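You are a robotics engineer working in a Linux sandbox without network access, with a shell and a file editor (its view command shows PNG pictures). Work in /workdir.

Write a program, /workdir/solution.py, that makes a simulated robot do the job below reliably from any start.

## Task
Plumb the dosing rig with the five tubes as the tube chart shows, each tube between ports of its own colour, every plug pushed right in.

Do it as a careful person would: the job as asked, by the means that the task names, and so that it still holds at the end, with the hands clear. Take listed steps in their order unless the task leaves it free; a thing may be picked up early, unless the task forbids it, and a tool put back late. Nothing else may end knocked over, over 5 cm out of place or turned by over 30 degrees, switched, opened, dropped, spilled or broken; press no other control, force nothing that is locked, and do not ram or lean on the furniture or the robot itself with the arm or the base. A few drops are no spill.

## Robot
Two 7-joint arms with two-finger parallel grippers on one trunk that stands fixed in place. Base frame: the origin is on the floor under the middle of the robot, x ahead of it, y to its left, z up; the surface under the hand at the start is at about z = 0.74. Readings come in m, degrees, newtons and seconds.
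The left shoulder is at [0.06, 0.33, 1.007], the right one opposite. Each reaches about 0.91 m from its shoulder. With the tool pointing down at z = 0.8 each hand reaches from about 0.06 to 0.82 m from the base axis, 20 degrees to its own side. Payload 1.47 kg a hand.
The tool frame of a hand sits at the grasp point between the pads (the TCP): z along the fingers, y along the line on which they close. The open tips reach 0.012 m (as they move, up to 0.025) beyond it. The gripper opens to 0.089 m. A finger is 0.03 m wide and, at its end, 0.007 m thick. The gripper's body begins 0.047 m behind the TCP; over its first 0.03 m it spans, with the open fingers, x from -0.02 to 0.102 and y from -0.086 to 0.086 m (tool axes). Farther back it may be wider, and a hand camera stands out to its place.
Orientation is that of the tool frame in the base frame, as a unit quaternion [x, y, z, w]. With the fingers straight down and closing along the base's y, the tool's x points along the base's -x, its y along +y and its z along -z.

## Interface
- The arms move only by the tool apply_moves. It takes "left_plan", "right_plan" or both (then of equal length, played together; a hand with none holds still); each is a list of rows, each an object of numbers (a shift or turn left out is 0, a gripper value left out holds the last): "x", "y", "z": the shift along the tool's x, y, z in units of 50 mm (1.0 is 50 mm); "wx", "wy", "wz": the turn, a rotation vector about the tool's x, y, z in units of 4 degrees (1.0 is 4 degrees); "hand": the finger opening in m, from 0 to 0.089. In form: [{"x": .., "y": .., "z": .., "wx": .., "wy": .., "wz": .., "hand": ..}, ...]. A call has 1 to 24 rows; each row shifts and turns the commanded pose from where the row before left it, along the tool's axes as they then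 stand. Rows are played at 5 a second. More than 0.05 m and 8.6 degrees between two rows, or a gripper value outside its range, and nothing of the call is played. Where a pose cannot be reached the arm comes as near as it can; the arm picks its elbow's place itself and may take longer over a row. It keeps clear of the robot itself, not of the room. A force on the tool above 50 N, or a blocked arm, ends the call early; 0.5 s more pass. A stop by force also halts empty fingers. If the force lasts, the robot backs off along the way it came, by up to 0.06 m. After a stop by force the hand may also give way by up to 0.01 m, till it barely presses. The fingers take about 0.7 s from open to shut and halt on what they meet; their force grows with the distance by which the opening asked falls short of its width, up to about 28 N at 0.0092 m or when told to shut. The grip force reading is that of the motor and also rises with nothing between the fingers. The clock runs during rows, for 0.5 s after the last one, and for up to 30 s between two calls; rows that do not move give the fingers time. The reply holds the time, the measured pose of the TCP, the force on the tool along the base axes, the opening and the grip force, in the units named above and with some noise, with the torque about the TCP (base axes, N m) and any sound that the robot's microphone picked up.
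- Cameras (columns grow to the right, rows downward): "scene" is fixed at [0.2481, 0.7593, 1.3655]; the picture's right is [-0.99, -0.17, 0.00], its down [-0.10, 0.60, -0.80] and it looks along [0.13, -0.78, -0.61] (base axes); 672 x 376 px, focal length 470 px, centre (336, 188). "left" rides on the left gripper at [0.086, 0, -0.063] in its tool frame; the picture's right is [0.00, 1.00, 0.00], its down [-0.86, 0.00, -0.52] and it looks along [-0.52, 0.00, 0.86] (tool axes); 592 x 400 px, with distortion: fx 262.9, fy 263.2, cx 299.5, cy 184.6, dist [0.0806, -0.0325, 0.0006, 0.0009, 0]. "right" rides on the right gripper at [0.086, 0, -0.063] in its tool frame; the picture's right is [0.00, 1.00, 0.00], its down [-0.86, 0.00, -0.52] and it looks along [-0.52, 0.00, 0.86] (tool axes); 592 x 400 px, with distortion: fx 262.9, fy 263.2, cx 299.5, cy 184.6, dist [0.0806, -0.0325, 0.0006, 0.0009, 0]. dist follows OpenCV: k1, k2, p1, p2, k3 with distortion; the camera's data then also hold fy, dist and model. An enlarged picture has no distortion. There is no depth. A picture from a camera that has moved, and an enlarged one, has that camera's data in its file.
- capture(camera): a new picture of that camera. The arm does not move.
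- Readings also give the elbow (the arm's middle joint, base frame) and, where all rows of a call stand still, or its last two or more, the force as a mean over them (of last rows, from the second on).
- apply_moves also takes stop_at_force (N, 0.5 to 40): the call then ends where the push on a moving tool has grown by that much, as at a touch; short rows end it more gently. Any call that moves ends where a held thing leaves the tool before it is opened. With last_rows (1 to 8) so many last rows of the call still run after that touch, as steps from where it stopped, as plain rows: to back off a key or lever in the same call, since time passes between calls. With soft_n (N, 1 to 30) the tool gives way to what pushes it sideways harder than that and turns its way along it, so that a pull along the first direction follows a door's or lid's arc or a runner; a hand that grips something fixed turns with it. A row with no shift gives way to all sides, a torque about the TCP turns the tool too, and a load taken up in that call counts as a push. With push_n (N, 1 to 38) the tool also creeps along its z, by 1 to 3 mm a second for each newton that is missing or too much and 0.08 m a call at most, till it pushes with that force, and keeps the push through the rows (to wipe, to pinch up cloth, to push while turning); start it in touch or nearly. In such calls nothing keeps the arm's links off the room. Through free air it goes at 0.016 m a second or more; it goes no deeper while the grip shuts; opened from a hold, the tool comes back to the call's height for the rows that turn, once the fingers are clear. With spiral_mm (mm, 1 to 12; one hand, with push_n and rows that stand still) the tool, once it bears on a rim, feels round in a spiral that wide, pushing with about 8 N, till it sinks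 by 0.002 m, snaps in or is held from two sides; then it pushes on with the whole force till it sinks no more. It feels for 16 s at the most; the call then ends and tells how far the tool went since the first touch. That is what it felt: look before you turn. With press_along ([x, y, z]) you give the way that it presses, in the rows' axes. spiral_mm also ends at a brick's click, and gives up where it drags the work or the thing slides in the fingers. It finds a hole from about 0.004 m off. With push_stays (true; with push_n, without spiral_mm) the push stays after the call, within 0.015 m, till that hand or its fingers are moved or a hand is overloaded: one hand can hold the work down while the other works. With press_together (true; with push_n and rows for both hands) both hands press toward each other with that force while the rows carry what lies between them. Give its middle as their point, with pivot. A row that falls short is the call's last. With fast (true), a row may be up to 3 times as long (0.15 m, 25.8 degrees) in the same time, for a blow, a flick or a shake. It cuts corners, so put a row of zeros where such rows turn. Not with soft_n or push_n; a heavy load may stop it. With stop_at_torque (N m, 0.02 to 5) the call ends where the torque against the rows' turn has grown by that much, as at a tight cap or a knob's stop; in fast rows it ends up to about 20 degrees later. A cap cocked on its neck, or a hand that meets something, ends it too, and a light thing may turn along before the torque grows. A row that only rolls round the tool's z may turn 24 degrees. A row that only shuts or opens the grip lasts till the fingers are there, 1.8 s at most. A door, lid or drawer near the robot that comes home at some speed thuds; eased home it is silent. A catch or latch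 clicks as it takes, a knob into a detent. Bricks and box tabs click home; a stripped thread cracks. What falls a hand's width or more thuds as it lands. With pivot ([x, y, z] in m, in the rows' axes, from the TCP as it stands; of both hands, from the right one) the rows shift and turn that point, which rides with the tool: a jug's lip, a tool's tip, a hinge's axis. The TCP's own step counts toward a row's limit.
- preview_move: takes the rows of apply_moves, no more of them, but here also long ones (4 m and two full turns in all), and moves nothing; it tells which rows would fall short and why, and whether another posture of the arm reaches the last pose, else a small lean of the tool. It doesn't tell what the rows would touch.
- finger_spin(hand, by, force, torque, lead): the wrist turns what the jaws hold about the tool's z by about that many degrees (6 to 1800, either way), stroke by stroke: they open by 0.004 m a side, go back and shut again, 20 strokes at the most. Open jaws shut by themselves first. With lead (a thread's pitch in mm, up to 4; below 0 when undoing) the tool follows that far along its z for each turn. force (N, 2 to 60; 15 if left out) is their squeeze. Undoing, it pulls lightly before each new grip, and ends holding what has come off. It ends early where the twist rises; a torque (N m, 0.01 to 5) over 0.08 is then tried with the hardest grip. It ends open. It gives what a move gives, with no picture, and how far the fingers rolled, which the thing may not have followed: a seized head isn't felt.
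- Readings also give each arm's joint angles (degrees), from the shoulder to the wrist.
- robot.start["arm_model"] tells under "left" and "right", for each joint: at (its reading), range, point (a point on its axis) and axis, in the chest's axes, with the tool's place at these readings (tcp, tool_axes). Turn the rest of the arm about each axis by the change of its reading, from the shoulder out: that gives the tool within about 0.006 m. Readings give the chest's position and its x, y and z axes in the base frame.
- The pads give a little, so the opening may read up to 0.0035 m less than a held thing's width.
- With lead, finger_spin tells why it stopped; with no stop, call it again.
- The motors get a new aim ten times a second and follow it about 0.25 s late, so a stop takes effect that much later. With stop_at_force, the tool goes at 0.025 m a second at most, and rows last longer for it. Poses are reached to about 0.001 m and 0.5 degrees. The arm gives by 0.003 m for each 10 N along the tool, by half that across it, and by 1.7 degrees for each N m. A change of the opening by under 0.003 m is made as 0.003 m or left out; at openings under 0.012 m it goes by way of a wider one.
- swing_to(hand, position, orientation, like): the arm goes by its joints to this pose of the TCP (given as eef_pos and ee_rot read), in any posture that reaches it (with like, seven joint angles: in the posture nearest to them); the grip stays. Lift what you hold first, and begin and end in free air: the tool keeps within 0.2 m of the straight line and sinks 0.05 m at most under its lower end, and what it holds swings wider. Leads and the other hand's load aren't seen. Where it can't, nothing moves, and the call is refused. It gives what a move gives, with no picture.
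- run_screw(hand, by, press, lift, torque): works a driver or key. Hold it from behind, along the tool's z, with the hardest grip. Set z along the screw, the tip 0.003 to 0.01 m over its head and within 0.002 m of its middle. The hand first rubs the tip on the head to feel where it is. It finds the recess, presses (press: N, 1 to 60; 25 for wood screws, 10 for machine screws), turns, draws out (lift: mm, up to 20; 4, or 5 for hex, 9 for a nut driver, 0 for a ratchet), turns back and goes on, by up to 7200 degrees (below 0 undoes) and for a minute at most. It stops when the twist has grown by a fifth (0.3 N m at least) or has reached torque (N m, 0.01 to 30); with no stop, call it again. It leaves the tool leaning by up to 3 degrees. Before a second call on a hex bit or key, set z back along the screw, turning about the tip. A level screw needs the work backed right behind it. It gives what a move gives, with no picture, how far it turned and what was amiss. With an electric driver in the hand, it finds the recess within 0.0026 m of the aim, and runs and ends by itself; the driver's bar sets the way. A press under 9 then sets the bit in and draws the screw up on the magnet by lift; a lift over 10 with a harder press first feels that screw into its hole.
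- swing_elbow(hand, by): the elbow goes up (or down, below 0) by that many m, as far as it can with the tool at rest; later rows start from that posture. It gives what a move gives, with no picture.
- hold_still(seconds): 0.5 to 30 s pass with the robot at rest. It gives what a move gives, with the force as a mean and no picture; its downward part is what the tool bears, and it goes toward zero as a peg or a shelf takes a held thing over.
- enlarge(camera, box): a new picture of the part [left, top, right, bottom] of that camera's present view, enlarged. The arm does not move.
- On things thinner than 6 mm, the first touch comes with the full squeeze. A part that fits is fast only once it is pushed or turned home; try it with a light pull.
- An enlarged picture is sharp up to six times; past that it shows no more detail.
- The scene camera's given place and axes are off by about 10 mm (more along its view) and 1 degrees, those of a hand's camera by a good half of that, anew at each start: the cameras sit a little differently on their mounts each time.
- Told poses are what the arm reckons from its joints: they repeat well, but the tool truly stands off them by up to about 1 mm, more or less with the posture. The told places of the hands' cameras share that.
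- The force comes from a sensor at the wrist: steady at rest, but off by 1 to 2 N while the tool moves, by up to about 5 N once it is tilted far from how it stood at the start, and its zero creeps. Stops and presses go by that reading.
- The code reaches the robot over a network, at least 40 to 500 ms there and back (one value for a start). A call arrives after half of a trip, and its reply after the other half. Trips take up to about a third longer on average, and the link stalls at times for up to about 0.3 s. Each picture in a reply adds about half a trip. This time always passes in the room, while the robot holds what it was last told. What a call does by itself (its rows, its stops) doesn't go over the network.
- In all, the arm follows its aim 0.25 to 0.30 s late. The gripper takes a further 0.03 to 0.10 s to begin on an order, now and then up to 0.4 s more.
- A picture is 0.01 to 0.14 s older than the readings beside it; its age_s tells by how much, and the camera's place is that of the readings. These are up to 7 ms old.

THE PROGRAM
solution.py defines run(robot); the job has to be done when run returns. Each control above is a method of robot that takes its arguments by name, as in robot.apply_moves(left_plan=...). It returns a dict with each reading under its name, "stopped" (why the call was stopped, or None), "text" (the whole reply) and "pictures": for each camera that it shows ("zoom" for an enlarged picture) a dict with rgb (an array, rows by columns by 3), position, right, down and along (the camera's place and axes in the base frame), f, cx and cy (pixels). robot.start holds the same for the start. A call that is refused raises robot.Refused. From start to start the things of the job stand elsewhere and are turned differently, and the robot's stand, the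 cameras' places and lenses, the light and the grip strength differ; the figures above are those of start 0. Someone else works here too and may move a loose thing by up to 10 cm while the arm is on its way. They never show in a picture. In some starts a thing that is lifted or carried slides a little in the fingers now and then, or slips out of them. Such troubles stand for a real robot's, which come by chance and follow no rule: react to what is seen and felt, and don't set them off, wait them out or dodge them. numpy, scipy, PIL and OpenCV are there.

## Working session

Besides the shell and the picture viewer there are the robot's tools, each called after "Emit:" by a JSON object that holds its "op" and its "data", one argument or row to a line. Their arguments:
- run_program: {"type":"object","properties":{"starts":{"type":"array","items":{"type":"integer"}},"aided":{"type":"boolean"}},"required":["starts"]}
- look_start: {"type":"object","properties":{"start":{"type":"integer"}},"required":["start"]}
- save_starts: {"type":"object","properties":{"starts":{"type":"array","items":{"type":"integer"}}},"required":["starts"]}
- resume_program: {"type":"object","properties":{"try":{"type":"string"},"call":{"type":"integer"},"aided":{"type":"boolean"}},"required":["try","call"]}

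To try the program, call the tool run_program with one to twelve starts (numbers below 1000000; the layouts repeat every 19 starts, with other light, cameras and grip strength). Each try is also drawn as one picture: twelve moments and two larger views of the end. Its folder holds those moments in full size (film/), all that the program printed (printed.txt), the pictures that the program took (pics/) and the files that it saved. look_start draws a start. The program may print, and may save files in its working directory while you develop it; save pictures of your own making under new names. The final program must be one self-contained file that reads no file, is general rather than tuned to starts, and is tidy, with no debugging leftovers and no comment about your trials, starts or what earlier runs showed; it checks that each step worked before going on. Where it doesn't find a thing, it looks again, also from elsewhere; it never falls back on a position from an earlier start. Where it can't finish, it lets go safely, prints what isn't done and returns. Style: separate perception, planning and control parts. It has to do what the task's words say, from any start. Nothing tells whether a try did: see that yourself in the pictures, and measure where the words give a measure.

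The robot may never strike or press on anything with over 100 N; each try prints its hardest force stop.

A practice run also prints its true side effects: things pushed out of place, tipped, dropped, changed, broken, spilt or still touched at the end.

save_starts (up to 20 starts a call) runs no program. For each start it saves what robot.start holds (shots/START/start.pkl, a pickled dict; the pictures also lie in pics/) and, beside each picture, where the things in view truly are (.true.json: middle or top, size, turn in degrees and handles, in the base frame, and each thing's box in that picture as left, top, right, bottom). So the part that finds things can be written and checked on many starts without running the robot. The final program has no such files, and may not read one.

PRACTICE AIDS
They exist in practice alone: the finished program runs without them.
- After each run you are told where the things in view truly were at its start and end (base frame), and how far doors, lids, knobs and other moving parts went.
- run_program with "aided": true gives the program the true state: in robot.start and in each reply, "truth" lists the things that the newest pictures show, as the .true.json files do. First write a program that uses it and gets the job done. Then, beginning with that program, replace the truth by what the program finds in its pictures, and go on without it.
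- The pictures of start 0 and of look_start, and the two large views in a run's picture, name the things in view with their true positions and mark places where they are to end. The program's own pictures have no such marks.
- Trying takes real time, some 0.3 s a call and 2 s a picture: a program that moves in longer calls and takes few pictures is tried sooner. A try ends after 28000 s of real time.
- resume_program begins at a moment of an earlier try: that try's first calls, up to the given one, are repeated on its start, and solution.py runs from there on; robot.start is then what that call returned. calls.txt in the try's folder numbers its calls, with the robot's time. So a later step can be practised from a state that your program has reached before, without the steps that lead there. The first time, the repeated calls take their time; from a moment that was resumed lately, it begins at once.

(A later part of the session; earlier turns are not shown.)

```bash
cd /workdir && sed -n 1,520p solution.py
```

```text
"""Plumb the dosing rig: plug five tubes into the ports that the tube chart pairs.

The program repeats one cycle until every port is filled: survey the bench with the hand
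cameras, choose a loose plug and its port, grip the plug across its body, stand it upright,
aim it by sight, push it home and check from close by that it stands flush.

Parts: description of the equipment, perception, planning, control, and the job itself.
Lengths are in metres and angles in radians unless a name says otherwise.
"""
import itertools
from contextlib import contextmanager
from dataclasses import dataclass

import cv2
import numpy as np
from scipy.linalg import block_diag
from scipy.ndimage import map_coordinates, uniform_filter1d
from scipy.optimize import least_squares
from scipy.spatial.distance import cdist
from scipy.spatial.transform import Rotation


# ======================================================================================
# The equipment
# ======================================================================================

TABLE_Z = 0.74
BENCH_COLOUR = np.array([1.13, 1.0, 0.77])              # red, green and blue under neutral light
UP = np.array([0.0, 0.0, 1.0])
HANDS = ("left", "right")
SIDE = {"left": 1.0, "right": -1.0}
COLOURS = ("green", "blue", "yellow")

# The rig's own frame: origin on the bench under the middle of the pump's ports, x to the
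# rig's back, y along the row toward the cleaner.
PORTS = (
    ("cleaner OUT", "green", (0.002, 0.210, 0.066)),
    ("water OUT", "blue", (0.002, 0.135, 0.066)),
    ("pump IN green", "green", (0.0, 0.063, 0.056)),
    ("pump IN blue", "blue", (0.0, 0.021, 0.056)),
    ("pump OUT green", "green", (0.0, -0.021, 0.056)),
    ("pump OUT blue", "blue", (0.0, -0.063, 0.056)),
    ("mixer IN green", "green", (0.014, -0.120, 0.040)),
    ("mixer IN blue", "blue", (0.014, -0.160, 0.040)),
    ("mixer OUT", "yellow", (0.014, -0.200, 0.040)),
    ("spray IN", "yellow", (0.006, -0.290, 0.080)),
)
PORT_NAME = [p[0] for p in PORTS]
PORT_COLOUR = [p[1] for p in PORTS]
PORT_PLACE = np.array([p[2] for p in PORTS])
CHART = ((0, 2), (1, 3), (4, 6), (5, 7), (8, 9))       # the tube chart, from OUT to IN
MATE = {a: b for pair in CHART for a, b in (pair, pair[::-1])}
RING_RADIUS = 0.0096                                    # middle of a port's coloured ring
RING_EDGE = 0.0108                                      # its outer edge

# Solid parts of the bench in the rig's frame, as (low corner, high corner).
RIG_BOXES = np.array([
    ((-0.028, 0.174, 0.0), (0.048, 0.246, 0.066)),      # cleaner
    ((-0.028, 0.103, 0.0), (0.048, 0.167, 0.066)),      # water
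    ((-0.036, 0.100, 0.0), (0.052, 0.250, 0.006)),      # their trays
    ((-0.032, -0.086, 0.0), (0.068, 0.086, 0.056)),     # pump
    ((0.023, -0.062, 0.0), (0.062, 0.062, 0.066)),      # its knobs
    ((-0.018, -0.219, 0.0), (0.044, -0.101, 0.040)),    # mixer
    ((-0.012, -0.308, 0.0), (0.062, -0.272, 0.080)),    # spray head and post
    ((-0.024, -0.334, 0.0), (0.056, -0.246, 0.012)),    # spray tray
    ((0.090, -1.0, 0.0), (0.9, 1.0, 0.10)),             # the charts, leaning back
    ((0.130, -1.0, 0.0), (0.9, 1.0, 0.20)),
    ((0.170, -1.0, 0.0), (0.9, 1.0, 0.32)),
    ((-0.28, 0.355, 0.0), (0.2, 1.0, 0.025)),           # other work at both sides
    ((-0.07, 0.38, 0.0), (0.2, 1.0, 0.10)),
    ((-0.28, 0.52, 0.0), (0.2, 1.0, 0.10)),
    ((-0.28, -1.0, 0.0), (0.2, -0.46, 0.04)),
    ((-0.28, -1.0, 0.0), (0.2, -0.59, 0.10)),
])
ARCHES = np.array([((-0.04, -0.32, 0.0), (0.10, 0.24, 0.21))])      # room that fitted tubes may take up
BENCH_EDGE = -0.275                                     # x of the bench's front edge

# A plug, measured along its axis from the middle of its body toward the spigot.
BODY_HALF = 0.013
BODY_RADIUS = 0.0075
COLLAR_END = -0.021
COLLAR_RADIUS = (0.0046, 0.0032)                        # at the body, at the tube
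SPIGOT_END = 0.027
SPIGOT_RADIUS = 0.00275
TUBE_RADIUS = 0.0022
TUBE_LENGTH = 0.27

# A hand, in its tool frame.
CAMERA_PLACE = np.array([0.086, 0.0, -0.063])
CAMERA_AXES = Rotation.from_matrix(
    np.array([[0.0, 1.0, 0.0], [-0.857, 0.0, -0.515], [-0.515, 0.0, 0.857]]).T).as_matrix()
FINGER_TIP = 0.0255                                     # reach of nearly shut fingers past the TCP
FINGER_HALF = 0.015
WIDE_OPEN = 0.089


def finger_outline(opening):
    """Points on the skin of the two fingers, from the tips backward."""
    tip = FINGER_TIP - 0.0135 * (opening / WIDE_OPEN) ** 3
    sections = ((0.0, 0.007), (0.008, 0.007), (0.016, 0.007), (0.017, 0.013), (0.028, 0.014),
                (0.040, 0.016), (0.050, 0.022), (0.060, 0.033))
    return np.array([(x, side * (opening / 2 + y), tip - back)
                     for (back, thick), side in itertools.product(sections, (-1, 1))
                     for x, y in itertools.product(np.linspace(-FINGER_HALF, FINGER_HALF, 5), (0.0, thick))])


def body_outline(opening):
    """Points on the skin of the gripper's body and its camera."""
    knuckle = 0.064 + 0.022 * opening / WIDE_OPEN
    sections = ((-0.047, 0.017, knuckle - 0.010), (-0.060, 0.019, knuckle), (-0.078, 0.024, 0.060),
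                (-0.100, 0.033, 0.052), (-0.125, 0.038, 0.044), (-0.150, 0.040, 0.040))
    points = [(sx * x, sy * y, z) for z, x, y in sections for sx in (-1, 0, 1) for sy in np.linspace(-1, 1, 9)]
    points += itertools.product((-0.056,), (-0.017, 0.0, 0.017), (-0.080, -0.099, -0.118))
    points += itertools.product((0.078, 0.096, 0.115), (-0.022, 0.0, 0.022), (-0.052, -0.072, -0.092))
    return np.array(points + [(0.04, 0.0, -0.11), (0.06, 0.0, -0.095)])


def hand_outline(opening):
    return np.vstack([finger_outline(opening), body_outline(opening)])


def unit(v):
    v = np.asarray(v, float)
    return v / np.maximum(np.linalg.norm(v, axis=-1, keepdims=True), 1e-12)


def turn(vector):
    """Rotation matrix (or a stack of them) of a rotation vector."""
    return Rotation.from_rotvec(vector).as_matrix()


def turn_of(matrix):
    """Rotation vector (or a stack of them) of a rotation matrix."""
    return Rotation.from_matrix(matrix).as_rotvec()


def across(axis):
    """Two unit vectors square to an axis and to each other."""
    first = unit(np.cross(axis, np.eye(3)[np.argmin(np.abs(axis))]))
    return first, np.cross(axis, first)


def angle_between(a, b):
    return float(np.arccos(np.clip(np.dot(unit(a), unit(b)), -1.0, 1.0)))


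# ======================================================================================
# Perception
# ======================================================================================

class View:
    """One picture of a hand's camera. `gains` balance its colours, `mount` corrects its told place."""

    def __init__(self, picture, hand, opening, gains=1.0, mount=np.zeros(6)):
        self.hand, self.opening = hand, opening
        self.rgb = np.asarray(picture["rgb"])[:, :, :3]
        self.gains = np.float32(gains)
        self.height, self.width = self.rgb.shape[:2]
        self.told_position = np.array(picture["position"], float)
        axes = np.array([picture["right"], picture["down"], picture["along"]], float).T
        self.told_axes = Rotation.from_matrix(axes).as_matrix()
        self.focal = np.array([picture["f"], picture.get("fy", picture["f"])], float)
        self.centre = np.array([picture["cx"], picture["cy"]], float)
        self.dist = np.array(picture.get("dist", np.zeros(5)), float)
        self._maps = {}
        self.set_mount(mount)

    def set_mount(self, mount):
        self.mount = mount
        self.position = self.told_position + self.told_axes @ mount[:3]
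        self.axes = self.told_axes @ turn(mount[3:])

    def project(self, points):
        """Pixels of base-frame points; what lies behind or far aside lands off the picture."""
        local = (np.asarray(points) - self.position) @ self.axes
        xy = np.clip(local[..., :2] / np.maximum(local[..., 2:], 1e-3), -3.0, 3.0)
        x, y = xy[..., 0], xy[..., 1]
        r2 = np.minimum(x * x + y * y, 2.2)
        k1, k2, p1, p2, k3 = self.dist
        radial = 1 + r2 * (k1 + r2 * (k2 + r2 * k3))
        u = x * radial + 2 * p1 * x * y + p2 * (r2 + 2 * x * x)
        v = y * radial + 2 * p2 * x * y + p1 * (r2 + 2 * y * y)
        return np.stack([u, v], -1) * self.focal + self.centre

    def rays(self, pixels):
        pixels = np.asarray(pixels, float)
        flat = ((pixels - self.centre) / self.focal).reshape(-1, 1, 2)
        xy = cv2.undistortPoints(flat, np.eye(3), self.dist).reshape(-1, 2)
        return unit(np.c_[xy, np.ones(len(xy))] @ self.axes.T).reshape(pixels.shape[:-1] + (3,))

    def on_level(self, pixels, z):
        rays = self.rays(pixels)
        return self.position + rays * (z - self.position[2]) / np.minimum(rays[..., 2:], -1e-3)

    def shows(self, pixels, border=0.0):
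        u, v = pixels[..., 0], pixels[..., 1]
        return ((u >= border) & (v >= border)
                & (u <= self.width - 1 - border) & (v <= self.height - 1 - border))

    def pixel_size(self, point):
        """Length that one pixel covers at a point."""
        return max(float((point - self.position) @ self.axes[:, 2]), 0.02) / self.focal[0]

    def _map(self, key, make):
        if key not in self._maps:
            self._maps[key] = make()
        return self._maps[key]

    def tint(self, colour):
        """How strongly each pixel has a tube colour: about 0 for the bench, 1 for a plug."""
        def make():
            r, g, b = np.moveaxis(cv2.GaussianBlur(self.rgb * self.gains, (0, 0), 0.6), -1, 0)
            total = r + g + b + 30.0
            if colour == "green":
                return (g - 0.75 * r - 0.25 * b) / total / 0.24
            if colour == "blue":
                return ((b - r) / total + 0.09) / 0.33
            return ((np.minimum(r, g) - b) / total - 0.075) / 0.20
        return self._map(("tint", colour), make)

    def solid_tint(self, colour):
        """The tint pressed into 0 (not that colour) to 1 (plainly that colour)."""
        return self._map(("solid", colour), lambda: np.clip((self.tint(colour) - 0.15) / 0.6, 0, 1))

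    def shades(self):
        """Red, green and blue on a logarithmic scale."""
        return self._map("shades", lambda: cv2.split(np.log(cv2.GaussianBlur(np.float32(self.rgb), (0, 0), 0.7) + 10)))

    def unhidden(self):
        """1 where the picture shows the room, 0 where it shows the hand's own fingers."""
        def make():
            fingers = finger_outline(self.opening)
            pixels = self.project(self.told_position + (fingers - CAMERA_PLACE) @ CAMERA_AXES @ self.told_axes.T)
            mask = np.ones(self.rgb.shape[:2], np.float32)
            for side in (fingers[:, 1] < 0, fingers[:, 1] > 0):
                cv2.fillConvexPoly(mask, cv2.convexHull(np.int32(pixels[side])), 0.0)
            return cv2.erode(mask, np.ones((5, 5)))
        return self._map("unhidden", make)

    @staticmethod
    def sample(image, pixels):
        """Values of a map at pixels; 0 off the picture."""
        return map_coordinates(image, [pixels[..., 1], pixels[..., 0]], order=1)


def colour_gains(view):
    """Gains that give the bench, which fills much of a first picture, its usual colour."""
    bench = np.array([(x, y, TABLE_Z) for x in np.arange(0.30, 0.50, 0.01) for y in np.arange(-0.4, 0.4, 0.01)])
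    pixels = view.project(bench)
    columns, rows = np.int32(pixels[view.sample(view.unhidden(), pixels) > 0.99]).T
    colours = view.rgb[rows, columns] + 0.5
    ratios = colours / colours[:, 1:2]
    likely = (np.abs(np.log(ratios / BENCH_COLOUR)) < 0.22).all(1) & (colours[:, 1] > 50) & (colours[:, 0] < 250)
    return BENCH_COLOUR / np.median(ratios[likely], axis=0) if likely.sum() > 50 else np.ones(3)


def meet(origins, rays):
    """The point nearest to all of some rays."""
    planes = np.eye(3) - rays[:, :, None] * rays[:, None, :]
    return np.linalg.solve(planes.sum(0) + 1e-9 * np.eye(3), np.einsum("nij,nj->i", planes, origins))


# ---------------------------------------------------------------------------- the rig

def ring_marks(view):
    """(colour, pixel) of every coloured ring in a picture."""
    marks = []
    for colour, level in itertools.product(COLOURS, (0.25, 0.45)):
        mask = (view.tint(colour) > level).astype(np.uint8)
        contours, tree = cv2.findContours(mask, cv2.RETR_CCOMP, cv2.CHAIN_APPROX_NONE)
        for contour, links in zip(contours, [] if tree is None else tree[0]):
            if links[3] < 0 or len(contour) < 14:
                continue
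            centre, (minor, major), _ = cv2.fitEllipse(contour)
            size = major * view.pixel_size(view.on_level(centre, TABLE_Z + 0.06))
            fresh = all(c != colour or np.hypot(*(p - centre)) > 3 for c, p in marks)
            if minor > 0.45 * major and 0.012 < size < 0.028 and fresh:
                marks.append((colour, np.array(centre)))
    return marks


def rig_points(pose, local):
    """Base-frame places of rig-frame points, for a rig pose (x, y, z, yaw)."""
    return np.asarray(local) @ turn(UP * pose[3]).T + pose[:3]


def guess_rig(view):
    """The rig pose that explains most ring marks in a picture, or None if too few ports agree."""
    labels, places = [], []
    for (colour, pixel), port in itertools.product(ring_marks(view), range(len(PORTS))):
        if PORT_COLOUR[port] == colour:
            labels.append(port)
            places.append(view.on_level(pixel, TABLE_Z + PORT_PLACE[port, 2]))
    if not labels:
        return None
    labels, places = np.array(labels), np.array(places)
    best_score, best = 0.0, None
    for yaw in np.radians(np.arange(-40, 40.1, 1.0)):
        origins = places - PORT_PLACE[labels] @ turn(UP * yaw).T
        near = np.exp(-0.5 * (np.linalg.norm(origins[:, None] - origins, axis=-1) / 0.007) ** 2)
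        scores = sum(near[:, labels == port].max(1) for port in set(labels))
        k = int(np.argmax(scores))
        if scores[k] > best_score:
            best_score, best = scores[k], np.r_[near[k] @ origins / near[k].sum(), yaw]
    return best if best_score > 5.5 else None


def measure_ring(view, port, place, reach=0.006):
    """Middle of a port's ring in the level plane through `place`, or None.

    The ring is picked up along spokes from its expected middle, so part of it may be hidden.
    """
    angles = np.linspace(0, 2 * np.pi, 48, endpoint=False)
    spokes = np.c_[np.cos(angles), np.sin(angles), np.zeros(48)]
    tint = view.tint(PORT_COLOUR[port])

    def tint_at(points):
        return np.clip(view.sample(tint, view.project(points)), -0.2, 1.0)

    steps = np.arange(-reach, reach + 1e-6, 0.001)
    middles = place + np.array([(x, y, 0.0) for x in steps for y in steps])
    on, inner, outer = (tint_at(middles[:, None] + (RING_RADIUS + d) * spokes[::2])
                        for d in (0.0, -0.0032, 0.0032))
    middle = middles[np.argmax(np.clip(on - np.maximum(inner, outer), 0, 0.5).sum(1))]
    radius = RING_RADIUS
    offsets = np.linspace(-0.0034, 0.0034, 35)
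    for _ in range(2):
        points = middle + (radius + offsets)[None, :, None] * spokes[:, None]
        profile = tint_at(points)
        floor = np.maximum(profile[:, :2].mean(1), profile[:, -2:].mean(1))
        peak = profile.max(1) - floor
        weight = np.clip(profile - (floor + 0.35 * peak)[:, None], 0, None)
        found = radius + (weight @ offsets) / np.maximum(weight.sum(1), 1e-9)
        good = (peak > max(0.15, 0.55 * np.percentile(peak, 85))) & view.shows(view.project(points)).all(1)
        design = np.c_[spokes[:, :2], np.ones(48)]
        for limit in (0.0012, 0.0006, 0.0004):
            if good.sum() < 20:
                return None
            fit = np.linalg.lstsq(design[good], found[good], rcond=None)[0]
            good &= np.abs(design @ fit - found) < limit
        middle, radius = middle + [fit[0], fit[1], 0.0], fit[2]
    return middle if good.sum() >= 20 and abs(radius / RING_RADIUS - 1) < 0.12 else None


@dataclass
class Rig:
    """Where the rig stands, and the camera mount corrections found along with it."""
    pose: np.ndarray
    mounts: dict

    def place(self, local):
        return rig_points(self.pose, local)

    def local(self, points):
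        return (np.asarray(points) - self.pose[:3]) @ turn(UP * self.pose[3])

    def direction(self, local):
        return turn(UP * self.pose[3]) @ np.asarray(local, float)

    def port(self, port):
        return self.place(PORT_PLACE[port])

    def distance(self, points, boxes=RIG_BOXES):
        """Distance of points to the solid parts on the bench; below 0 inside them."""
        local = self.local(points)[..., None, :]
        outside = np.maximum(boxes[:, 0] - local, local - boxes[:, 1])
        return (np.linalg.norm(np.maximum(outside, 0), axis=-1) + np.minimum(outside.max(-1), 0)).min(-1)


def ring_sightings(view, pose, reach):
    """(port, pixel) of the rings that a picture shows near where a rig pose puts them."""
    sightings = []
    for port, place in enumerate(rig_points(pose, PORT_PLACE)):
        if view.shows(view.project(place)) and unit(view.position - place)[2] > 0.45:
            middle = measure_ring(view, port, place, reach)
            if middle is not None:
                sightings.append((port, view.project(middle)))
    return sightings


def calibrate(views):
    """Fit the rig's pose and both camera mounts to the rings in some pictures, or return None.

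    The arm stands a little off its told pose in every posture, so each picture also gets a
    small correction of its own, which it keeps.
    """
    guesses = [guess_rig(view) for view in views]
    known = [guess for guess in guesses if guess is not None]
    if not known:
        return None
    seen = [[] if guess is None else ring_sightings(view, guess, 0.008) for view, guess in zip(views, guesses)]
    spread = np.r_[0.01, 0.01, 0.01, np.tile([0.005] * 3 + [0.008] * 3, 2),
                   np.tile([0.0008] * 3 + [0.003] * 3, len(views))]

    def unpack(x):
        values = x * spread
        mounts = dict(zip(HANDS, values[3:15].reshape(2, 6)))
        for view, own in zip(views, values[15:].reshape(-1, 6)):
            view.set_mount(mounts[view.hand] + own)
        return Rig(np.array([values[0], values[1], TABLE_Z, values[2]]), mounts)

    def misfit(x):
        places = unpack(x).place(PORT_PLACE)
        errors = np.concatenate([view.project(places[[port for port, _ in found]]) - [pixel for _, pixel in found]
                                 for view, found in zip(views, seen) if found]).ravel() / 0.25
        return np.r_[x[3:], errors / (1 + (errors / 3) ** 2) ** 0.25]

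    x = np.r_[np.median(known, axis=0)[[0, 1, 3]] / spread[:3], np.zeros(len(spread) - 3)]
    for _ in range(2):
        if sum(map(len, seen)) < 8:
            return None
        x = least_squares(misfit, x, max_nfev=12).x
        seen = [ring_sightings(view, unpack(x).pose, 0.003) for view in views]
    if sum(map(len, seen)) < 8 or np.median(np.abs(misfit(x)[len(x) - 3:])) > 2.0:
        return None
    return unpack(x)


# ---------------------------------------------------------------------------- plugs

@dataclass(eq=False)
class Plug:
    """A plug: the middle of its body, and its axis toward the spigot."""
    colour: str
    centre: np.ndarray
    axis: np.ndarray
    match: float = 0.0              # how well the pictures show it, up to 1
    port: int = None                # the port it stands in
    partner: "Plug" = None          # the plug at the tube's other end
    tube: np.ndarray = None         # points along the tube, from this end
    covered: np.ndarray = None      # for each of them, how likely something lies on it

    def at(self, along):
        return self.centre + np.multiply.outer(along, self.axis)


def contour_table():
    """Where a plug's colour ends, as seen from one side. Each row holds a point (along, radius,
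    angle from the eye's side), the way out of the colour (along, radially), and the range of
    cosines between the axis and the way to the eye in which that edge shows."""
    rows = []
    rim, body = BODY_HALF - 0.0003, BODY_RADIUS - 0.0002
    for side in (-1, 1):
        rows += [(along, body, side * np.pi / 2, 0, 1, -1, 1) for along in np.linspace(-0.010, 0.010, 4)]
        for angle, end in itertools.product(side * np.array([0.45, 0.8, 1.15]), (-1, 1)):
            rows.append((end * rim, body - 0.0003, angle, 0.7 * end, 0.7, *sorted((0, -end))))
            rows.append((end * rim, body - 0.0003, np.pi - angle, 0.7 * end, 0.7, *sorted((0, end))))
        rows += [(-BODY_HALF, COLLAR_RADIUS[0], side * angle, -0.7, -0.7, -1, -0.2) for angle in (0.3, 0.9)]
        rows += [(-BODY_HALF - back, COLLAR_RADIUS[0] - 0.175 * back, side * np.pi / 2, 0, -1, -1, -0.65)
                 for back in (0.0015, 0.0035)]
        rows.append((COLLAR_END, TUBE_RADIUS, side * 0.3, 0.7, 0.7, -1, 0.3))
    return np.array(rows).T


CONTOUR = contour_table()
SEATED_CONTOUR = CONTOUR[:, CONTOUR[0] < 0.0]           # the foot of a seated plug merges with the port's ring
# The pads mirror the sides of a held plug, so only its two ends tell where it is.
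HELD_NOSE = np.array([(0.0127, 0.0069, angle, 0.5, 0.85, -1, 1) for angle in np.linspace(-0.75, 0.75, 7)]).T
HELD_TAIL = np.array([(-0.0127, 0.0069, angle, -0.7, 0.7, -1, 1) for angle in (2.0, 2.34, -2.34, -2.0)]
                     + [(-BODY_HALF, COLLAR_RADIUS[0], angle, -0.7, -0.7, -1, 1) for angle in np.linspace(-1.4, 1.4, 6)]
                     + [(COLLAR_END, TUBE_RADIUS, angle, 0.7, 0.7, -1, 1) for angle in np.linspace(-0.9, 0.9, 4)]).T


def edge_steps(view, images, centres, axes, band, contour):
    """For plugs at some poses, by how much each of some maps falls across each point of a contour,
    and the weight of each point: 0 where it does not show."""
    along, radius, angle, out_along, out_radially, low, high = contour
    sight = unit(view.position - centres)
    lateral = unit(np.cross(axes, sight))
    radial = np.sin(angle)[:, None] * lateral[:, None] + np.cos(angle)[:, None] * np.cross(lateral, axes)[:, None]
    cosine = np.sum(axes * sight, 1, keepdims=True)
    shown = (cosine >= low) & (cosine <= high)
    pixels, outward = (view.project(centres[:, None] + (along + d * out_along)[:, None] * axes[:, None]
                                    + (radius + d * out_radially)[:, None] * radial) for d in (0.0, band))
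    falls = [sum(0.5 * np.sign(-d) * view.sample(image, pixels + d * (outward - pixels)) for d in (-1, -0.4, 0.4, 1))
             for image in images]
    return np.array(falls), shown / shown.sum(1, keepdims=True)


def plug_match(view, colour, centres, axes, band, contour=CONTOUR):
    """How well a picture shows plugs at some poses: near 1 for a good fit, 0 for none."""
    falls, weights = edge_steps(view, [view.solid_tint(colour)], centres, axes, band, contour)
    along = np.array([-0.031, -0.027, -0.019, -0.0175, -0.005, 0.0, 0.005, 0.023, 0.027, 0.031])
    line = view.sample(view.solid_tint(colour), view.project(centres[:, None] + along[:, None] * axes[:, None]))
    side_on = np.clip(2.5 * (0.9 - np.abs(np.sum(axes * unit(view.position - centres), 1))), 0, 1)
    ends = 0.2 * (line[:, :2].mean(1) - line[:, 7:].mean(1)) - 0.15 * line[:, 2:4].mean(1)
    edge = (falls[0] * weights).sum(1)
    return np.clip((1 - 0.15 * side_on) * edge + side_on * ends - 0.3 * (1 - line[:, 4:7].min(1)), 0, None)


def seated_match(view, colour, centres, axes, band):
    return plug_match(view, colour, centres, axes, band, SEATED_CONTOUR)


def held_match(view, colour, centres, axes, band):
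    """Like plug_match, for a plug in the hand. It is seen from behind, so that its sides mirror
    the rig and lose their colour: any sharp change of shade will do for the nose."""
    tail = edge_steps(view, [view.solid_tint(colour)], centres, axes, band, HELD_TAIL)[0][0]
    nose = edge_steps(view, view.shades(), centres, axes, min(band, 0.001), HELD_NOSE)[0]
    return 0.6 * tail.mean(1) + 0.4 * np.tanh(np.linalg.norm(nose, axis=0) / 0.3).mean(1)


def witnesses(views, point):
    """Those of some survey pictures that have a point in free view."""
    return [view for view in views if view.shows(view.project(point), 8)
            and view.sample(view.unhidden(), view.project(point[None]))[0] > 0.99]


def lowest_allowed(axes):
    """Height of the middle of a plug that rests on the bench with its axis so."""
    dip, level = -axes[..., 2], np.hypot(axes[..., 0], axes[..., 1])
    return TABLE_Z + np.maximum(SPIGOT_END * dip + SPIGOT_RADIUS * level,
                                BODY_HALF * np.abs(dip) + BODY_RADIUS * level)


def search_plug(views, plug, spread, trust=0.004, rounds=10, count=120, judge=plug_match, weight=0.0):
    """The pose near a guess that fits some pictures best.

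    Each row of `spread` is a way in which the guess may be off: a shift and a change of the
    axis. `trust` is the match that it costs to be off by one such row, and `weight` what it
```

Emit:
{"op": "run_program", "data": {
  "starts": [1012,1013,1014,1015,1016,1017,1018,2000,3001,4002,5003,6004]
}}

```text
start 1012: the program ran to its end; ended at 39 s after 20 calls; force stops 0; side effects: none; picture: runs/036_start1012/film.png
truly, at the start (base frame, m): green tube middle [0.381, 0.11, 0.743]; green tube plug middle [0.374, 0.267, 0.747], turned -178.0 degrees; green tube plug middle [0.389, -0.047, 0.747], turned 3.0 degrees; blue tube middle [0.438, 0.012, 0.743]; blue tube plug middle [0.443, 0.169, 0.747], turned 175.0 degrees; blue tube plug middle [0.434, -0.145, 0.747], turned 3.0 degrees; green tube middle [0.485, 0.149, 0.743]; green tube plug middle [0.498, 0.305, 0.747], turned 175.0 degrees; green tube plug middle [0.474, -0.008, 0.747], turned -4.0 degrees; blue tube middle [0.528, -0.02, 0.743]; blue tube plug middle [0.521, 0.137, 0.747], turned 179.0 degrees; blue tube plug middle [0.536, -0.177, 0.747], turned 7.0 degrees; yellow tube middle [0.549, 0.047, 0.743]; yellow tube plug middle [0.538, 0.204, 0.747], turned 177.0 degrees; yellow tube plug middle [0.56, -0.11, 0.747], turned 8.0 degrees; red carpet specimen middle [0.505, -0.48, 0.757], turned -88.0 degrees
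truly, at the end (base frame, m): green tube middle [0.381, 0.11, 0.743]; green tube plug middle [0.374, 0.267, 0.747], turned -178.0 degrees; green tube plug middle [0.389, -0.047, 0.747], turned 3.0 degrees; blue tube middle [0.438, 0.012, 0.743]; blue tube plug middle [0.443, 0.169, 0.747], turned 175.0 degrees; blue tube plug middle [0.434, -0.145, 0.747], turned 3.0 degrees; green tube middle [0.485, 0.149, 0.743]; green tube plug middle [0.498, 0.305, 0.747], turned 175.0 degrees; green tube plug middle [0.474, -0.008, 0.747], turned -4.0 degrees; blue tube middle [0.528, -0.02, 0.743]; blue tube plug middle [0.521, 0.137, 0.747], turned 179.0 degrees; blue tube plug middle [0.536, -0.177, 0.747], turned 7.0 degrees; yellow tube middle [0.549, 0.047, 0.743]; yellow tube plug middle [0.538, 0.204, 0.747], turned 177.0 degrees; yellow tube plug middle [0.56, -0.11, 0.747], turned 8.0 degrees
the job was given up: Setback('the rig is not in sight')
not done: cleaner OUT has no plug; water OUT has no plug; pump IN green has no plug; pump IN blue has no plug; pump OUT green has no plug; pump OUT blue has no plug; mixer IN green has no plug; mixer IN blue has no plug; mixer OUT has no plug; spray IN has no plug

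start 1013: the program ran to its end; ended at 1140 s after 577 calls; force stops 0; side effects: none; picture: runs/036_start1013/film.png
truly, at the start (base frame, m): green tube middle [0.243, 0.06, 0.743]; green tube plug middle [0.251, -0.097, 0.747], turned 3.0 degrees; blue tube middle [0.276, -0.118, 0.743]; blue tube plug middle [0.278, 0.039, 0.747], turned 175.0 degrees; blue tube plug middle [0.275, -0.275, 0.747], turned 6.0 degrees; green tube middle [0.371, 0.091, 0.743]; green tube plug middle [0.333, 0.243, 0.748], turned -171.0 degrees; green tube plug middle [0.404, -0.063, 0.748], turned 14.0 degrees; blue tube middle [0.352, -0.112, 0.743]; blue tube plug middle [0.349, 0.045, 0.747], turned 177.0 degrees; blue tube plug middle [0.356, -0.269, 0.747], turned 6.0 degrees; yellow tube middle [0.418, -0.089, 0.743]; yellow tube plug middle [0.4, 0.067, 0.747], turned -177.0 degrees; yellow tube plug middle [0.433, -0.245, 0.747], turned 9.0 degrees; white felt pad middle [0.43, -0.58, 0.755], turned -87.0 degrees; white felt pad middle [0.505, -0.58, 0.755], turned -92.0 degrees
truly, at the end (base frame, m): green tube middle [0.481, 0.086, 0.89]; green tube plug middle [0.479, 0.155, 0.816], turned 46.0 degrees; green tube plug middle [0.478, 0.008, 0.806], turned -144.0 degrees; blue tube middle [0.487, -0.178, 0.882]; blue tube plug middle [0.478, -0.118, 0.806], turned -38.0 degrees; blue tube plug middle [0.492, -0.215, 0.79], turned 175.0 degrees; green tube middle [0.483, -0.134, 0.882]; green tube plug middle [0.478, -0.076, 0.806], turned -3.0 degrees; green tube plug middle [0.492, -0.175, 0.79], turned 74.0 degrees; blue tube middle [0.488, 0.023, 0.894]; blue tube plug middle [0.48, 0.08, 0.816], turned -4.0 degrees; blue tube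 plug middle [0.478, -0.034, 0.806], turned -154.0 degrees; yellow tube middle [0.49, -0.281, 0.891]; yellow tube plug middle [0.484, -0.345, 0.83], turned 44.0 degrees; yellow tube plug middle [0.492, -0.255, 0.79], turned 149.0 degrees; rubbing finger middle [0.35, 0.62, 0.778], turned -90.0 degrees
all ten plugs are home

start 1014: the program ran to its end; ended at 1123 s after 575 calls; force stops 0; side effects: none; picture: runs/036_start1014/film.png
truly, at the start (base frame, m): green tube middle [0.347, 0.147, 0.743]; green tube plug middle [0.351, 0.304, 0.747], turned 178.0 degrees; green tube plug middle [0.344, -0.01, 0.747], turned -1.0 degrees; blue tube middle [0.318, -0.096, 0.743]; blue tube plug middle [0.315, 0.061, 0.747], turned 176.0 degrees; blue tube plug middle [0.322, -0.253, 0.747], turned 8.0 degrees; green tube middle [0.392, -0.045, 0.743]; green tube plug middle [0.371, 0.111, 0.747], turned -173.0 degrees; green tube plug middle [0.415, -0.2, 0.747], turned 9.0 degrees; blue tube middle [0.448, -0.116, 0.743]; blue tube plug middle [0.443, 0.041, 0.747], turned 178.0 degrees; blue tube plug middle [0.454, -0.273, 0.747], turned 7.0 degrees; yellow tube middle [0.512, 0.127, 0.743]; yellow tube plug middle [0.527, 0.283, 0.747], turned 168.0 degrees; yellow tube plug middle [0.497, -0.029, 0.747], turned -1.0 degrees; purple carpet specimen middle [0.46, 0.425, 0.745], turned -92.0 degrees
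truly, at the end (base frame, m): green tube middle [0.585, -0.084, 0.882]; green tube plug middle [0.578, -0.026, 0.806], turned -18.0 degrees; green tube plug middle [0.592, -0.125, 0.79], turned 131.0 degrees; blue tube middle [0.588, -0.129, 0.881]; blue tube plug middle [0.578, -0.068, 0.806], turned -39.0 degrees; blue tube plug middle [0.592, -0.165, 0.79], turned 140.0 degrees; green tube middle [0.584, 0.137, 0.89]; green tube plug middle [0.58, 0.205, 0.816], turned 38.0 degrees; green tube plug middle [0.578, 0.058, 0.806], turned -133.0 degrees; blue tube middle [0.583, 0.074, 0.895]; blue tube plug middle [0.58, 0.13, 0.816], turned 38.0 degrees; blue tube plug middle [0.578, 0.016, 0.806], turned -153.0 degrees; yellow tube middle [0.587, -0.228, 0.89]; yellow tube plug middle [0.592, -0.205, 0.79], turned 22.0 degrees; yellow tube plug middle [0.584, -0.295, 0.83], turned -124.0 degrees; pressure bar middle [0.38, -0.695, 0.754], turned -88.0 degrees
all ten plugs are home

start 1015: the program ran to its end; ended at 1169 s after 639 calls; force stops 0; side effects: none; picture: runs/036_start1015/film.png
truly, at the start (base frame, m): green tube middle [0.279, 0.134, 0.743]; green tube plug middle [0.291, 0.29, 0.747], turned 174.0 degrees; green tube plug middle [0.267, -0.023, 0.747], turned -3.0 degrees; blue tube middle [0.372, -0.01, 0.743]; blue tube plug middle [0.296, 0.127, 0.747], turned 33.0 degrees; blue tube plug middle [0.436, -0.153, 0.747], turned -159.0 degrees; green tube middle [0.359, 0.036, 0.748]; green tube plug middle [0.409, 0.185, 0.748], turned -21.0 degrees; green tube plug middle [0.298, -0.108, 0.748], turned 159.0 degrees; blue tube middle [0.394, -0.113, 0.745]; blue tube plug middle [0.416, 0.042, 0.747],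 turned 169.0 degrees; blue tube plug middle [0.392, -0.27, 0.747], turned 1.0 degrees; yellow tube middle [0.453, 0.12, 0.743]; yellow tube plug middle [0.464, 0.276, 0.747], turned 168.0 degrees; yellow tube plug middle [0.442, -0.037, 0.747], turned 1.0 degrees; red carpet specimen middle [0.405, -0.48, 0.757], turned -88.0 degrees
truly, at the end (base frame, m): green tube middle [0.54, -0.035, 0.882]; green tube plug middle [0.528, 0.024, 0.806], turned -43.0 degrees; green tube plug middle [0.542, -0.075, 0.79], turned 113.0 degrees; blue tube middle [0.53, 0.125, 0.894]; blue tube plug middle [0.53, 0.18, 0.816], turned 68.0 degrees; blue tube plug middle [0.528, 0.066, 0.806], turned -165.0 degrees; green tube middle [0.531, 0.181, 0.889]; green tube plug middle [0.53, 0.255, 0.816], turned 146.0 degrees; green tube plug middle [0.528, 0.108, 0.806], turned 77.0 degrees; blue tube middle [0.54, -0.064, 0.883]; blue tube plug middle [0.528, -0.018, 0.806], turned 45.0 degrees; blue tube plug middle [0.542, -0.115, 0.79], turned -114.0 degrees; yellow tube middle [0.543, -0.18, 0.89]; yellow tube plug middle [0.542, -0.155, 0.79], turned 59.0 degrees; yellow tube plug middle [0.534, -0.245, 0.83], turned -173.0 degrees; pressure bar middle [0.33, -0.645, 0.754], turned -88.0 degrees
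setback: the fingers did not get down beside the yellow plug
all ten plugs are home

start 1016: the program ran to its end; ended at 1039 s after 597 calls; force stops 0; side effects: none; picture: runs/036_start1016/film.png
truly, at the start (base frame, m): green tube middle [0.414, 0.028, 0.744]; green tube plug middle [0.39, 0.183, 0.747], turned -176.0 degrees; green tube plug middle [0.461, -0.121, 0.747], turned 20.0 degrees; blue tube middle [0.422, -0.078, 0.744]; blue tube plug middle [0.453, 0.071, 0.752], turned 66.0 degrees; blue tube plug middle [0.447, -0.23, 0.747], turned -162.0 degrees; green tube middle [0.452, 0.12, 0.743]; green tube plug middle [0.429, 0.275, 0.747], turned 179.0 degrees; green tube plug middle [0.476, -0.035, 0.747], turned 18.0 degrees; blue tube middle [0.497, -0.045, 0.743]; blue tube plug middle [0.501, 0.112, 0.747], turned 174.0 degrees; blue tube plug middle [0.495, -0.202, 0.747], turned 5.0 degrees; yellow tube middle [0.551, 0.143, 0.743]; yellow tube plug middle [0.56, 0.3, 0.747], turned 170.0 degrees; yellow tube plug middle [0.542, -0.014, 0.747], turned 1.0 degrees; hold-down frame middle [0.413, 0.54, 0.744], turned -89.0 degrees
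truly, at the end (base frame, m): green tube middle [0.634, 0.235, 0.89]; green tube plug middle [0.63, 0.305, 0.816], turned -12.0 degrees; green tube plug middle [0.628, 0.158, 0.806], turned -100.0 degrees; blue tube middle [0.633, 0.175, 0.895]; blue tube plug middle [0.629, 0.23, 0.816], turned 47.0 degrees; blue tube plug middle [0.628, 0.116, 0.806], turned -146.0 degrees; green tube middle [0.638, 0.018, 0.882]; green tube plug middle [0.628, 0.074, 0.806], turned -15.0 degrees; green tube plug middle [0.642, -0.025, 0.79], turned 146.0 degrees; blue tube middle [0.64, -0.029, 0.881]; blue tube plug middle [0.628, 0.032, 0.806], turned -27.0 degrees; blue tube plug middle [0.642, -0.065, 0.79], turned 138.0 degrees; yellow tube middle [0.638, -0.129, 0.89]; yellow tube plug middle [0.642, -0.105, 0.79], turned 39.0 degrees; yellow tube plug middle [0.634, -0.195, 0.83], turned -167.0 degrees
all ten plugs are home

start 1017: the program ran to its end; ended at 1274 s after 637 calls; force stops 0; side effects: none; picture: runs/036_start1017/film.png
truly, at the start (base frame, m): green tube middle [0.324, 0.116, 0.743]; green tube plug middle [0.314, 0.272, 0.747], turned -176.0 degrees; green tube plug middle [0.337, -0.041, 0.747], turned 5.0 degrees; blue tube middle [0.374, -0.032, 0.743]; blue tube plug middle [0.382, 0.125, 0.747], turned 172.0 degrees; blue tube plug middle [0.366, -0.189, 0.747], turned 4.0 degrees; green tube middle [0.403, 0.159, 0.743]; green tube plug middle [0.407, 0.316, 0.747], turned 178.0 degrees; green tube plug middle [0.402, 0.002, 0.747], turned 0.0 degrees; blue tube middle [0.452, 0.023, 0.743]; blue tube plug middle [0.435, 0.179, 0.747], turned -178.0 degrees; blue tube plug middle [0.47, -0.133, 0.747], turned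 12.0 degrees; yellow tube middle [0.494, 0.186, 0.743]; yellow tube plug middle [0.517, 0.341, 0.747], turned 164.0 degrees; yellow tube plug middle [0.471, 0.031, 0.747], turned -4.0 degrees; purple carpet specimen middle [0.46, 0.525, 0.745], turned -92.0 degrees
truly, at the end (base frame, m): green tube middle [0.593, 0.031, 0.881]; green tube plug middle [0.578, 0.074, 0.806], turned 56.0 degrees; green tube plug middle [0.592, -0.025, 0.79], turned -148.0 degrees; blue tube middle [0.592, -0.013, 0.882]; blue tube plug middle [0.578, 0.032, 0.806], turned 79.0 degrees; blue tube plug middle [0.592, -0.065, 0.79], turned -150.0 degrees; green tube middle [0.582, 0.229, 0.891]; green tube plug middle [0.58, 0.305, 0.816], turned -62.0 degrees; green tube plug middle [0.577, 0.158, 0.806], turned -167.0 degrees; blue tube middle [0.587, 0.175, 0.894]; blue tube plug middle [0.58, 0.23, 0.816], turned 17.0 degrees; blue tube plug middle [0.578, 0.116, 0.806], turned -130.0 degrees; yellow tube middle [0.59, -0.129, 0.89]; yellow tube plug middle [0.592, -0.105, 0.79], turned 26.0 degrees; yellow tube plug middle [0.584, -0.195, 0.83], turned -162.0 degrees; hold-down frame middle [0.363, 0.54, 0.744], turned -89.0 degrees
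setback: the right arm fell short
all ten plugs are home

start 1018: the program ran to its end; ended at 1294 s after 601 calls; force stops 0; side effects: none; picture: runs/036_start1018/film.png
truly, at the start (base frame, m): green tube middle [0.395, 0.121, 0.743]; green tube plug middle [0.413, 0.277, 0.747], turned 173.0 degrees; green tube plug middle [0.379, -0.035, 0.747], turned -6.0 degrees; blue tube middle [0.401, 0.027, 0.743]; blue tube plug middle [0.414, 0.184, 0.747], turned 170.0 degrees; blue tube plug middle [0.388, -0.129, 0.747], turned 2.0 degrees; green tube middle [0.452, 0.112, 0.743]; green tube plug middle [0.45, 0.269, 0.747], turned -180.0 degrees; green tube plug middle [0.455, -0.045, 0.747], turned 2.0 degrees; blue tube middle [0.515, 0.007, 0.743]; blue tube plug middle [0.486, 0.161, 0.747], turned -173.0 degrees; blue tube plug middle [0.544, -0.147, 0.747], turned 15.0 degrees; yellow tube middle [0.536, 0.195, 0.743]; yellow tube plug middle [0.514, 0.351, 0.747], turned -179.0 degrees; yellow tube plug middle [0.558, 0.04, 0.747], turned 12.0 degrees
truly, at the end (base frame, m): green tube middle [0.63, 0.226, 0.89]; green tube plug middle [0.63, 0.305, 0.816], turned -23.0 degrees; green tube plug middle [0.627, 0.158, 0.806], turned 105.0 degrees; blue tube middle [0.631, 0.175, 0.894]; blue tube plug middle [0.63, 0.23, 0.816], turned 79.0 degrees; blue tube plug middle [0.628, 0.116, 0.806], turned -168.0 degrees; green tube middle [0.636, 0.019, 0.883]; green tube plug middle [0.628, 0.074, 0.806], turned -35.0 degrees; green tube plug middle [0.641, -0.025, 0.79], turned 167.0 degrees; blue tube middle [0.637, -0.029, 0.881]; blue tube plug middle [0.628, 0.032, 0.806], turned -25.0 degrees; blue tube plug middle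 [0.642, -0.065, 0.79], turned 116.0 degrees; yellow tube middle [0.648, -0.143, 0.893]; yellow tube plug middle [0.642, -0.105, 0.79], turned -14.0 degrees; yellow tube plug middle [0.634, -0.195, 0.83], turned 117.0 degrees
setback: the plug slipped out of the fingers
all ten plugs are home

start 2000: the program ran to its end; ended at 991 s after 567 calls; force stops 0; side effects: none; picture: runs/036_start2000/film.png
truly, at the start (base frame, m): green tube middle [0.381, 0.11, 0.743]; green tube plug middle [0.374, 0.267, 0.747], turned -178.0 degrees; green tube plug middle [0.389, -0.047, 0.747], turned 3.0 degrees; blue tube middle [0.438, 0.012, 0.743]; blue tube plug middle [0.443, 0.169, 0.747], turned 175.0 degrees; blue tube plug middle [0.434, -0.145, 0.747], turned 3.0 degrees; green tube middle [0.485, 0.149, 0.743]; green tube plug middle [0.498, 0.305, 0.747], turned 175.0 degrees; green tube plug middle [0.474, -0.008, 0.747], turned -4.0 degrees; blue tube middle [0.528, -0.02, 0.743]; blue tube plug middle [0.521, 0.137, 0.747], turned 179.0 degrees; blue tube plug middle [0.536, -0.177, 0.747], turned 7.0 degrees; yellow tube middle [0.549, 0.047, 0.743]; yellow tube plug middle [0.538, 0.204, 0.747], turned 177.0 degrees; yellow tube plug middle [0.56, -0.11, 0.747], turned 8.0 degrees; purple carpet specimen middle [0.51, 0.475, 0.745], turned -92.0 degrees
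truly, at the end (base frame, m): green tube middle [0.637, -0.033, 0.882]; green tube plug middle [0.628, 0.024, 0.806], turned -32.0 degrees; green tube plug middle [0.642, -0.075, 0.79], turned 129.0 degrees; blue tube middle [0.639, -0.079, 0.881]; blue tube plug middle [0.628, -0.018, 0.806], turned -39.0 degrees; blue tube plug middle [0.642, -0.115, 0.79], turned 139.0 degrees; green tube middle [0.634, 0.186, 0.89]; green tube plug middle [0.63, 0.255, 0.816], turned 20.0 degrees; green tube plug middle [0.628, 0.108, 0.806], turned -136.0 degrees; blue tube middle [0.633, 0.124, 0.895]; blue tube plug middle [0.63, 0.18, 0.816], turned 32.0 degrees; blue tube plug middle [0.628, 0.066, 0.806], turned -144.0 degrees; yellow tube middle [0.637, -0.178, 0.89]; yellow tube plug middle [0.642, -0.155, 0.79], turned 7.0 degrees; yellow tube plug middle [0.634, -0.245, 0.83], turned -129.0 degrees
all ten plugs are home

start 3001: the program ran to its end; ended at 1358 s after 663 calls; force stops 0; side effects: none; picture: runs/036_start3001/film.png
truly, at the start (base frame, m): green tube middle [0.387, -0.066, 0.746]; green tube plug middle [0.325, 0.079, 0.747], turned 19.0 degrees; green tube plug middle [0.451, -0.21, 0.748], turned -154.0 degrees; blue tube middle [0.337, -0.209, 0.743]; blue tube plug middle [0.333, -0.052, 0.747], turned 175.0 degrees; blue tube plug middle [0.341, -0.366, 0.747], turned 11.0 degrees; green tube middle [0.384, -0.022, 0.743]; green tube plug middle [0.395, 0.134, 0.747], turned -178.0 degrees; green tube plug middle [0.35, -0.175, 0.747], turned -17.0 degrees; blue tube middle [0.442, -0.177, 0.744]; blue tube plug middle [0.38, -0.035, 0.752], turned -155.0 degrees; blue tube plug middle [0.463, -0.33, 0.747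], turned -2.0 degrees; yellow tube middle [0.472, 0.058, 0.743]; yellow tube plug middle [0.471, 0.215, 0.747], turned 170.0 degrees; yellow tube plug middle [0.474, -0.099, 0.747], turned 4.0 degrees
truly, at the end (base frame, m): green tube middle [0.527, 0.127, 0.889]; green tube plug middle [0.53, 0.205, 0.816], turned 148.0 degrees; green tube plug middle [0.528, 0.058, 0.806], turned 15.0 degrees; blue tube middle [0.536, 0.074, 0.894]; blue tube plug middle [0.53, 0.13, 0.816], turned 12.0 degrees; blue tube plug middle [0.528, 0.016, 0.806], turned -136.0 degrees; green tube middle [0.54, -0.069, 0.882]; green tube plug middle [0.528, -0.026, 0.806], turned 33.0 degrees; green tube plug middle [0.542, -0.125, 0.79], turned -146.0 degrees; blue tube middle [0.539, -0.124, 0.882]; blue tube plug middle [0.528, -0.068, 0.806], turned -27.0 degrees; blue tube plug middle [0.542, -0.165, 0.79], turned -152.0 degrees; yellow tube middle [0.544, -0.229, 0.889]; yellow tube plug middle [0.534, -0.295, 0.83], turned 16.0 degrees; yellow tube plug middle [0.542, -0.205, 0.79], turned -166.0 degrees; pressure bar middle [0.33, -0.695, 0.754], turned -88.0 degrees
setback: the plug slipped out of the fingers
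setback: the plug slipped out of the fingers
setback: the fingers did not get down beside the yellow plug
all ten plugs are home

start 4002: the program ran to its end; ended at 1018 s after 557 calls; force stops 0; side effects: none; picture: runs/036_start4002/film.png
truly, at the start (base frame, m): green tube middle [0.239, 0.269, 0.743]; green tube plug middle [0.251, 0.426, 0.747], turned 176.0 degrees; green tube plug middle [0.23, 0.112, 0.747], turned -3.0 degrees; blue tube middle [0.312, -0.059, 0.743]; blue tube plug middle [0.282, 0.095, 0.747], turned -163.0 degrees; blue tube plug middle [0.318, -0.215, 0.747], turned -2.0 degrees; green tube middle [0.343, 0.163, 0.743]; green tube plug middle [0.348, 0.32, 0.747], turned 177.0 degrees; green tube plug middle [0.335, 0.006, 0.747], turned -5.0 degrees; blue tube middle [0.357, 0.068, 0.743]; blue tube plug middle [0.36, 0.225, 0.747], turned 174.0 degrees; blue tube plug middle [0.354, -0.089, 0.747], turned 6.0 degrees; yellow tube middle [0.39, 0.205, 0.743]; yellow tube plug middle [0.383, 0.362, 0.747], turned 176.0 degrees; yellow tube plug middle [0.398, 0.048, 0.747], turned 7.0 degrees; tube chart middle [0.697, 0.011, 0.873], turned -97.0 degrees
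truly, at the end (base frame, m): green tube middle [0.487, 0.277, 0.89]; green tube plug middle [0.48, 0.355, 0.816], turned -49.0 degrees; green tube plug middle [0.478, 0.208, 0.806], turned -170.0 degrees; blue tube middle [0.482, 0.214, 0.894]; blue tube plug middle [0.48, 0.28, 0.816], turned -42.0 degrees; blue tube plug middle [0.477, 0.166, 0.806], turned 172.0 degrees; green tube middle [0.489, 0.068, 0.883]; green tube plug middle [0.478, 0.124, 0.806], turned -18.0 degrees; green tube plug middle [0.491, 0.025, 0.79], turned 149.0 degrees; blue tube middle [0.493, 0.038, 0.882]; blue tube plug middle [0.478, 0.082, 0.806], turned 96.0 degrees; blue tube plug middle [0.492, -0.015, 0.79], turned -145.0 degrees; yellow tube middle [0.496, -0.096, 0.893]; yellow tube plug middle [0.492, -0.055, 0.79], turned -11.0 degrees; yellow tube plug middle [0.484, -0.145, 0.83], turned 114.0 degrees; hold-down frame middle [0.263, 0.59, 0.744], turned -89.0 degrees
all ten plugs are home

start 5003: the program ran to its end; ended at 1137 s after 610 calls; force stops 0; side effects: none; picture: runs/036_start5003/film.png
truly, at the start (base frame, m): green tube middle [0.243, 0.06, 0.743]; green tube plug middle [0.237, 0.217, 0.747], turned -178.0 degrees; green tube plug middle [0.251, -0.097, 0.747], turned 3.0 degrees; blue tube middle [0.276, -0.118, 0.743]; blue tube plug middle [0.278, 0.039, 0.747], turned 175.0 degrees; green tube middle [0.371, 0.091, 0.743]; green tube plug middle [0.333, 0.243, 0.748], turned -171.0 degrees; green tube plug middle [0.404, -0.063, 0.748], turned 14.0 degrees; blue tube middle [0.352, -0.112, 0.743]; blue tube plug middle [0.349, 0.045, 0.747], turned 177.0 degrees; blue tube plug middle [0.356, -0.269, 0.747],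 turned 6.0 degrees; yellow tube middle [0.418, -0.089, 0.743]; yellow tube plug middle [0.4, 0.067, 0.747], turned -177.0 degrees; yellow tube plug middle [0.433, -0.245, 0.747], turned 9.0 degrees; tube chart middle [0.698, -0.046, 0.873], turned -96.0 degrees; white felt pad middle [0.43, -0.58, 0.755], turned -87.0 degrees
truly, at the end (base frame, m): green tube middle [0.482, 0.086, 0.89]; green tube plug middle [0.479, 0.155, 0.816], turned 35.0 degrees; green tube plug middle [0.478, 0.008, 0.806], turned -147.0 degrees; blue tube middle [0.488, -0.178, 0.882]; blue tube plug middle [0.478, -0.118, 0.806], turned -41.0 degrees; blue tube plug middle [0.492, -0.215, 0.79], turned 179.0 degrees; green tube middle [0.484, -0.133, 0.882]; green tube plug middle [0.478, -0.076, 0.806], turned -3.0 degrees; green tube plug middle [0.492, -0.175, 0.79], turned 98.0 degrees; blue tube middle [0.486, 0.025, 0.894]; blue tube plug middle [0.48, 0.08, 0.816], turned 41.0 degrees; blue tube plug middle [0.478, -0.034, 0.806], turned -148.0 degrees; yellow tube middle [0.486, -0.28, 0.891]; yellow tube plug middle [0.484, -0.345, 0.83], turned 61.0 degrees; yellow tube plug middle [0.492, -0.255, 0.79], turned 160.0 degrees; rubbing finger middle [0.35, 0.62, 0.778], turned -90.0 degrees
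setback: no free route for the left arm
all ten plugs are home

start 6004: the program ran to its end; ended at 1065 s after 567 calls; force stops 0; side effects: none; picture: runs/036_start6004/film.png
truly, at the start (base frame, m): green tube middle [0.272, 0.068, 0.744]; green tube plug middle [0.291, 0.224, 0.747], turned -7.0 degrees; green tube plug middle [0.25, -0.087, 0.748], turned -175.0 degrees; blue tube middle [0.26, -0.07, 0.743]; blue tube plug middle [0.254, 0.087, 0.747], turned 173.0 degrees; blue tube plug middle [0.268, -0.227, 0.747], turned 22.0 degrees; green tube middle [0.332, 0.103, 0.743]; green tube plug middle [0.334, 0.26, 0.747], turned 177.0 degrees; green tube plug middle [0.331, -0.054, 0.747], turned 1.0 degrees; blue tube middle [0.339, -0.037, 0.743]; blue tube plug middle [0.346, 0.12, 0.747], turned 173.0 degrees; blue tube plug middle [0.333, -0.194, 0.747], turned 4.0 degrees; yellow tube middle [0.391, 0.171, 0.743]; yellow tube plug middle [0.382, 0.328, 0.747], turned 177.0 degrees; yellow tube plug middle [0.401, 0.014, 0.747], turned 8.0 degrees; tube chart middle [0.722, 0.041, 0.873], turned -103.0 degrees
truly, at the end (base frame, m): green tube middle [0.486, 0.227, 0.89]; green tube plug middle [0.48, 0.305, 0.816], turned -42.0 degrees; green tube plug middle [0.478, 0.158, 0.806], turned 171.0 degrees; blue tube middle [0.483, 0.164, 0.894]; blue tube plug middle [0.48, 0.23, 0.816], turned -40.0 degrees; blue tube plug middle [0.478, 0.116, 0.806], turned 176.0 degrees; green tube middle [0.491, 0.015, 0.882]; green tube plug middle [0.478, 0.074, 0.806], turned -24.0 degrees; green tube plug middle [0.492, -0.025, 0.79], turned 131.0 degrees; blue tube middle [0.488, -0.029, 0.881]; blue tube plug middle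 [0.478, 0.032, 0.806], turned -28.0 degrees; blue tube plug middle [0.492, -0.065, 0.79], turned 142.0 degrees; yellow tube middle [0.499, -0.145, 0.893]; yellow tube plug middle [0.492, -0.105, 0.79], turned -30.0 degrees; yellow tube plug middle [0.483, -0.195, 0.83], turned 133.0 degrees; pressure bar middle [0.28, -0.595, 0.754], turned -88.0 degrees
setback: the plug slipped out of the fingers
all ten plugs are home
```

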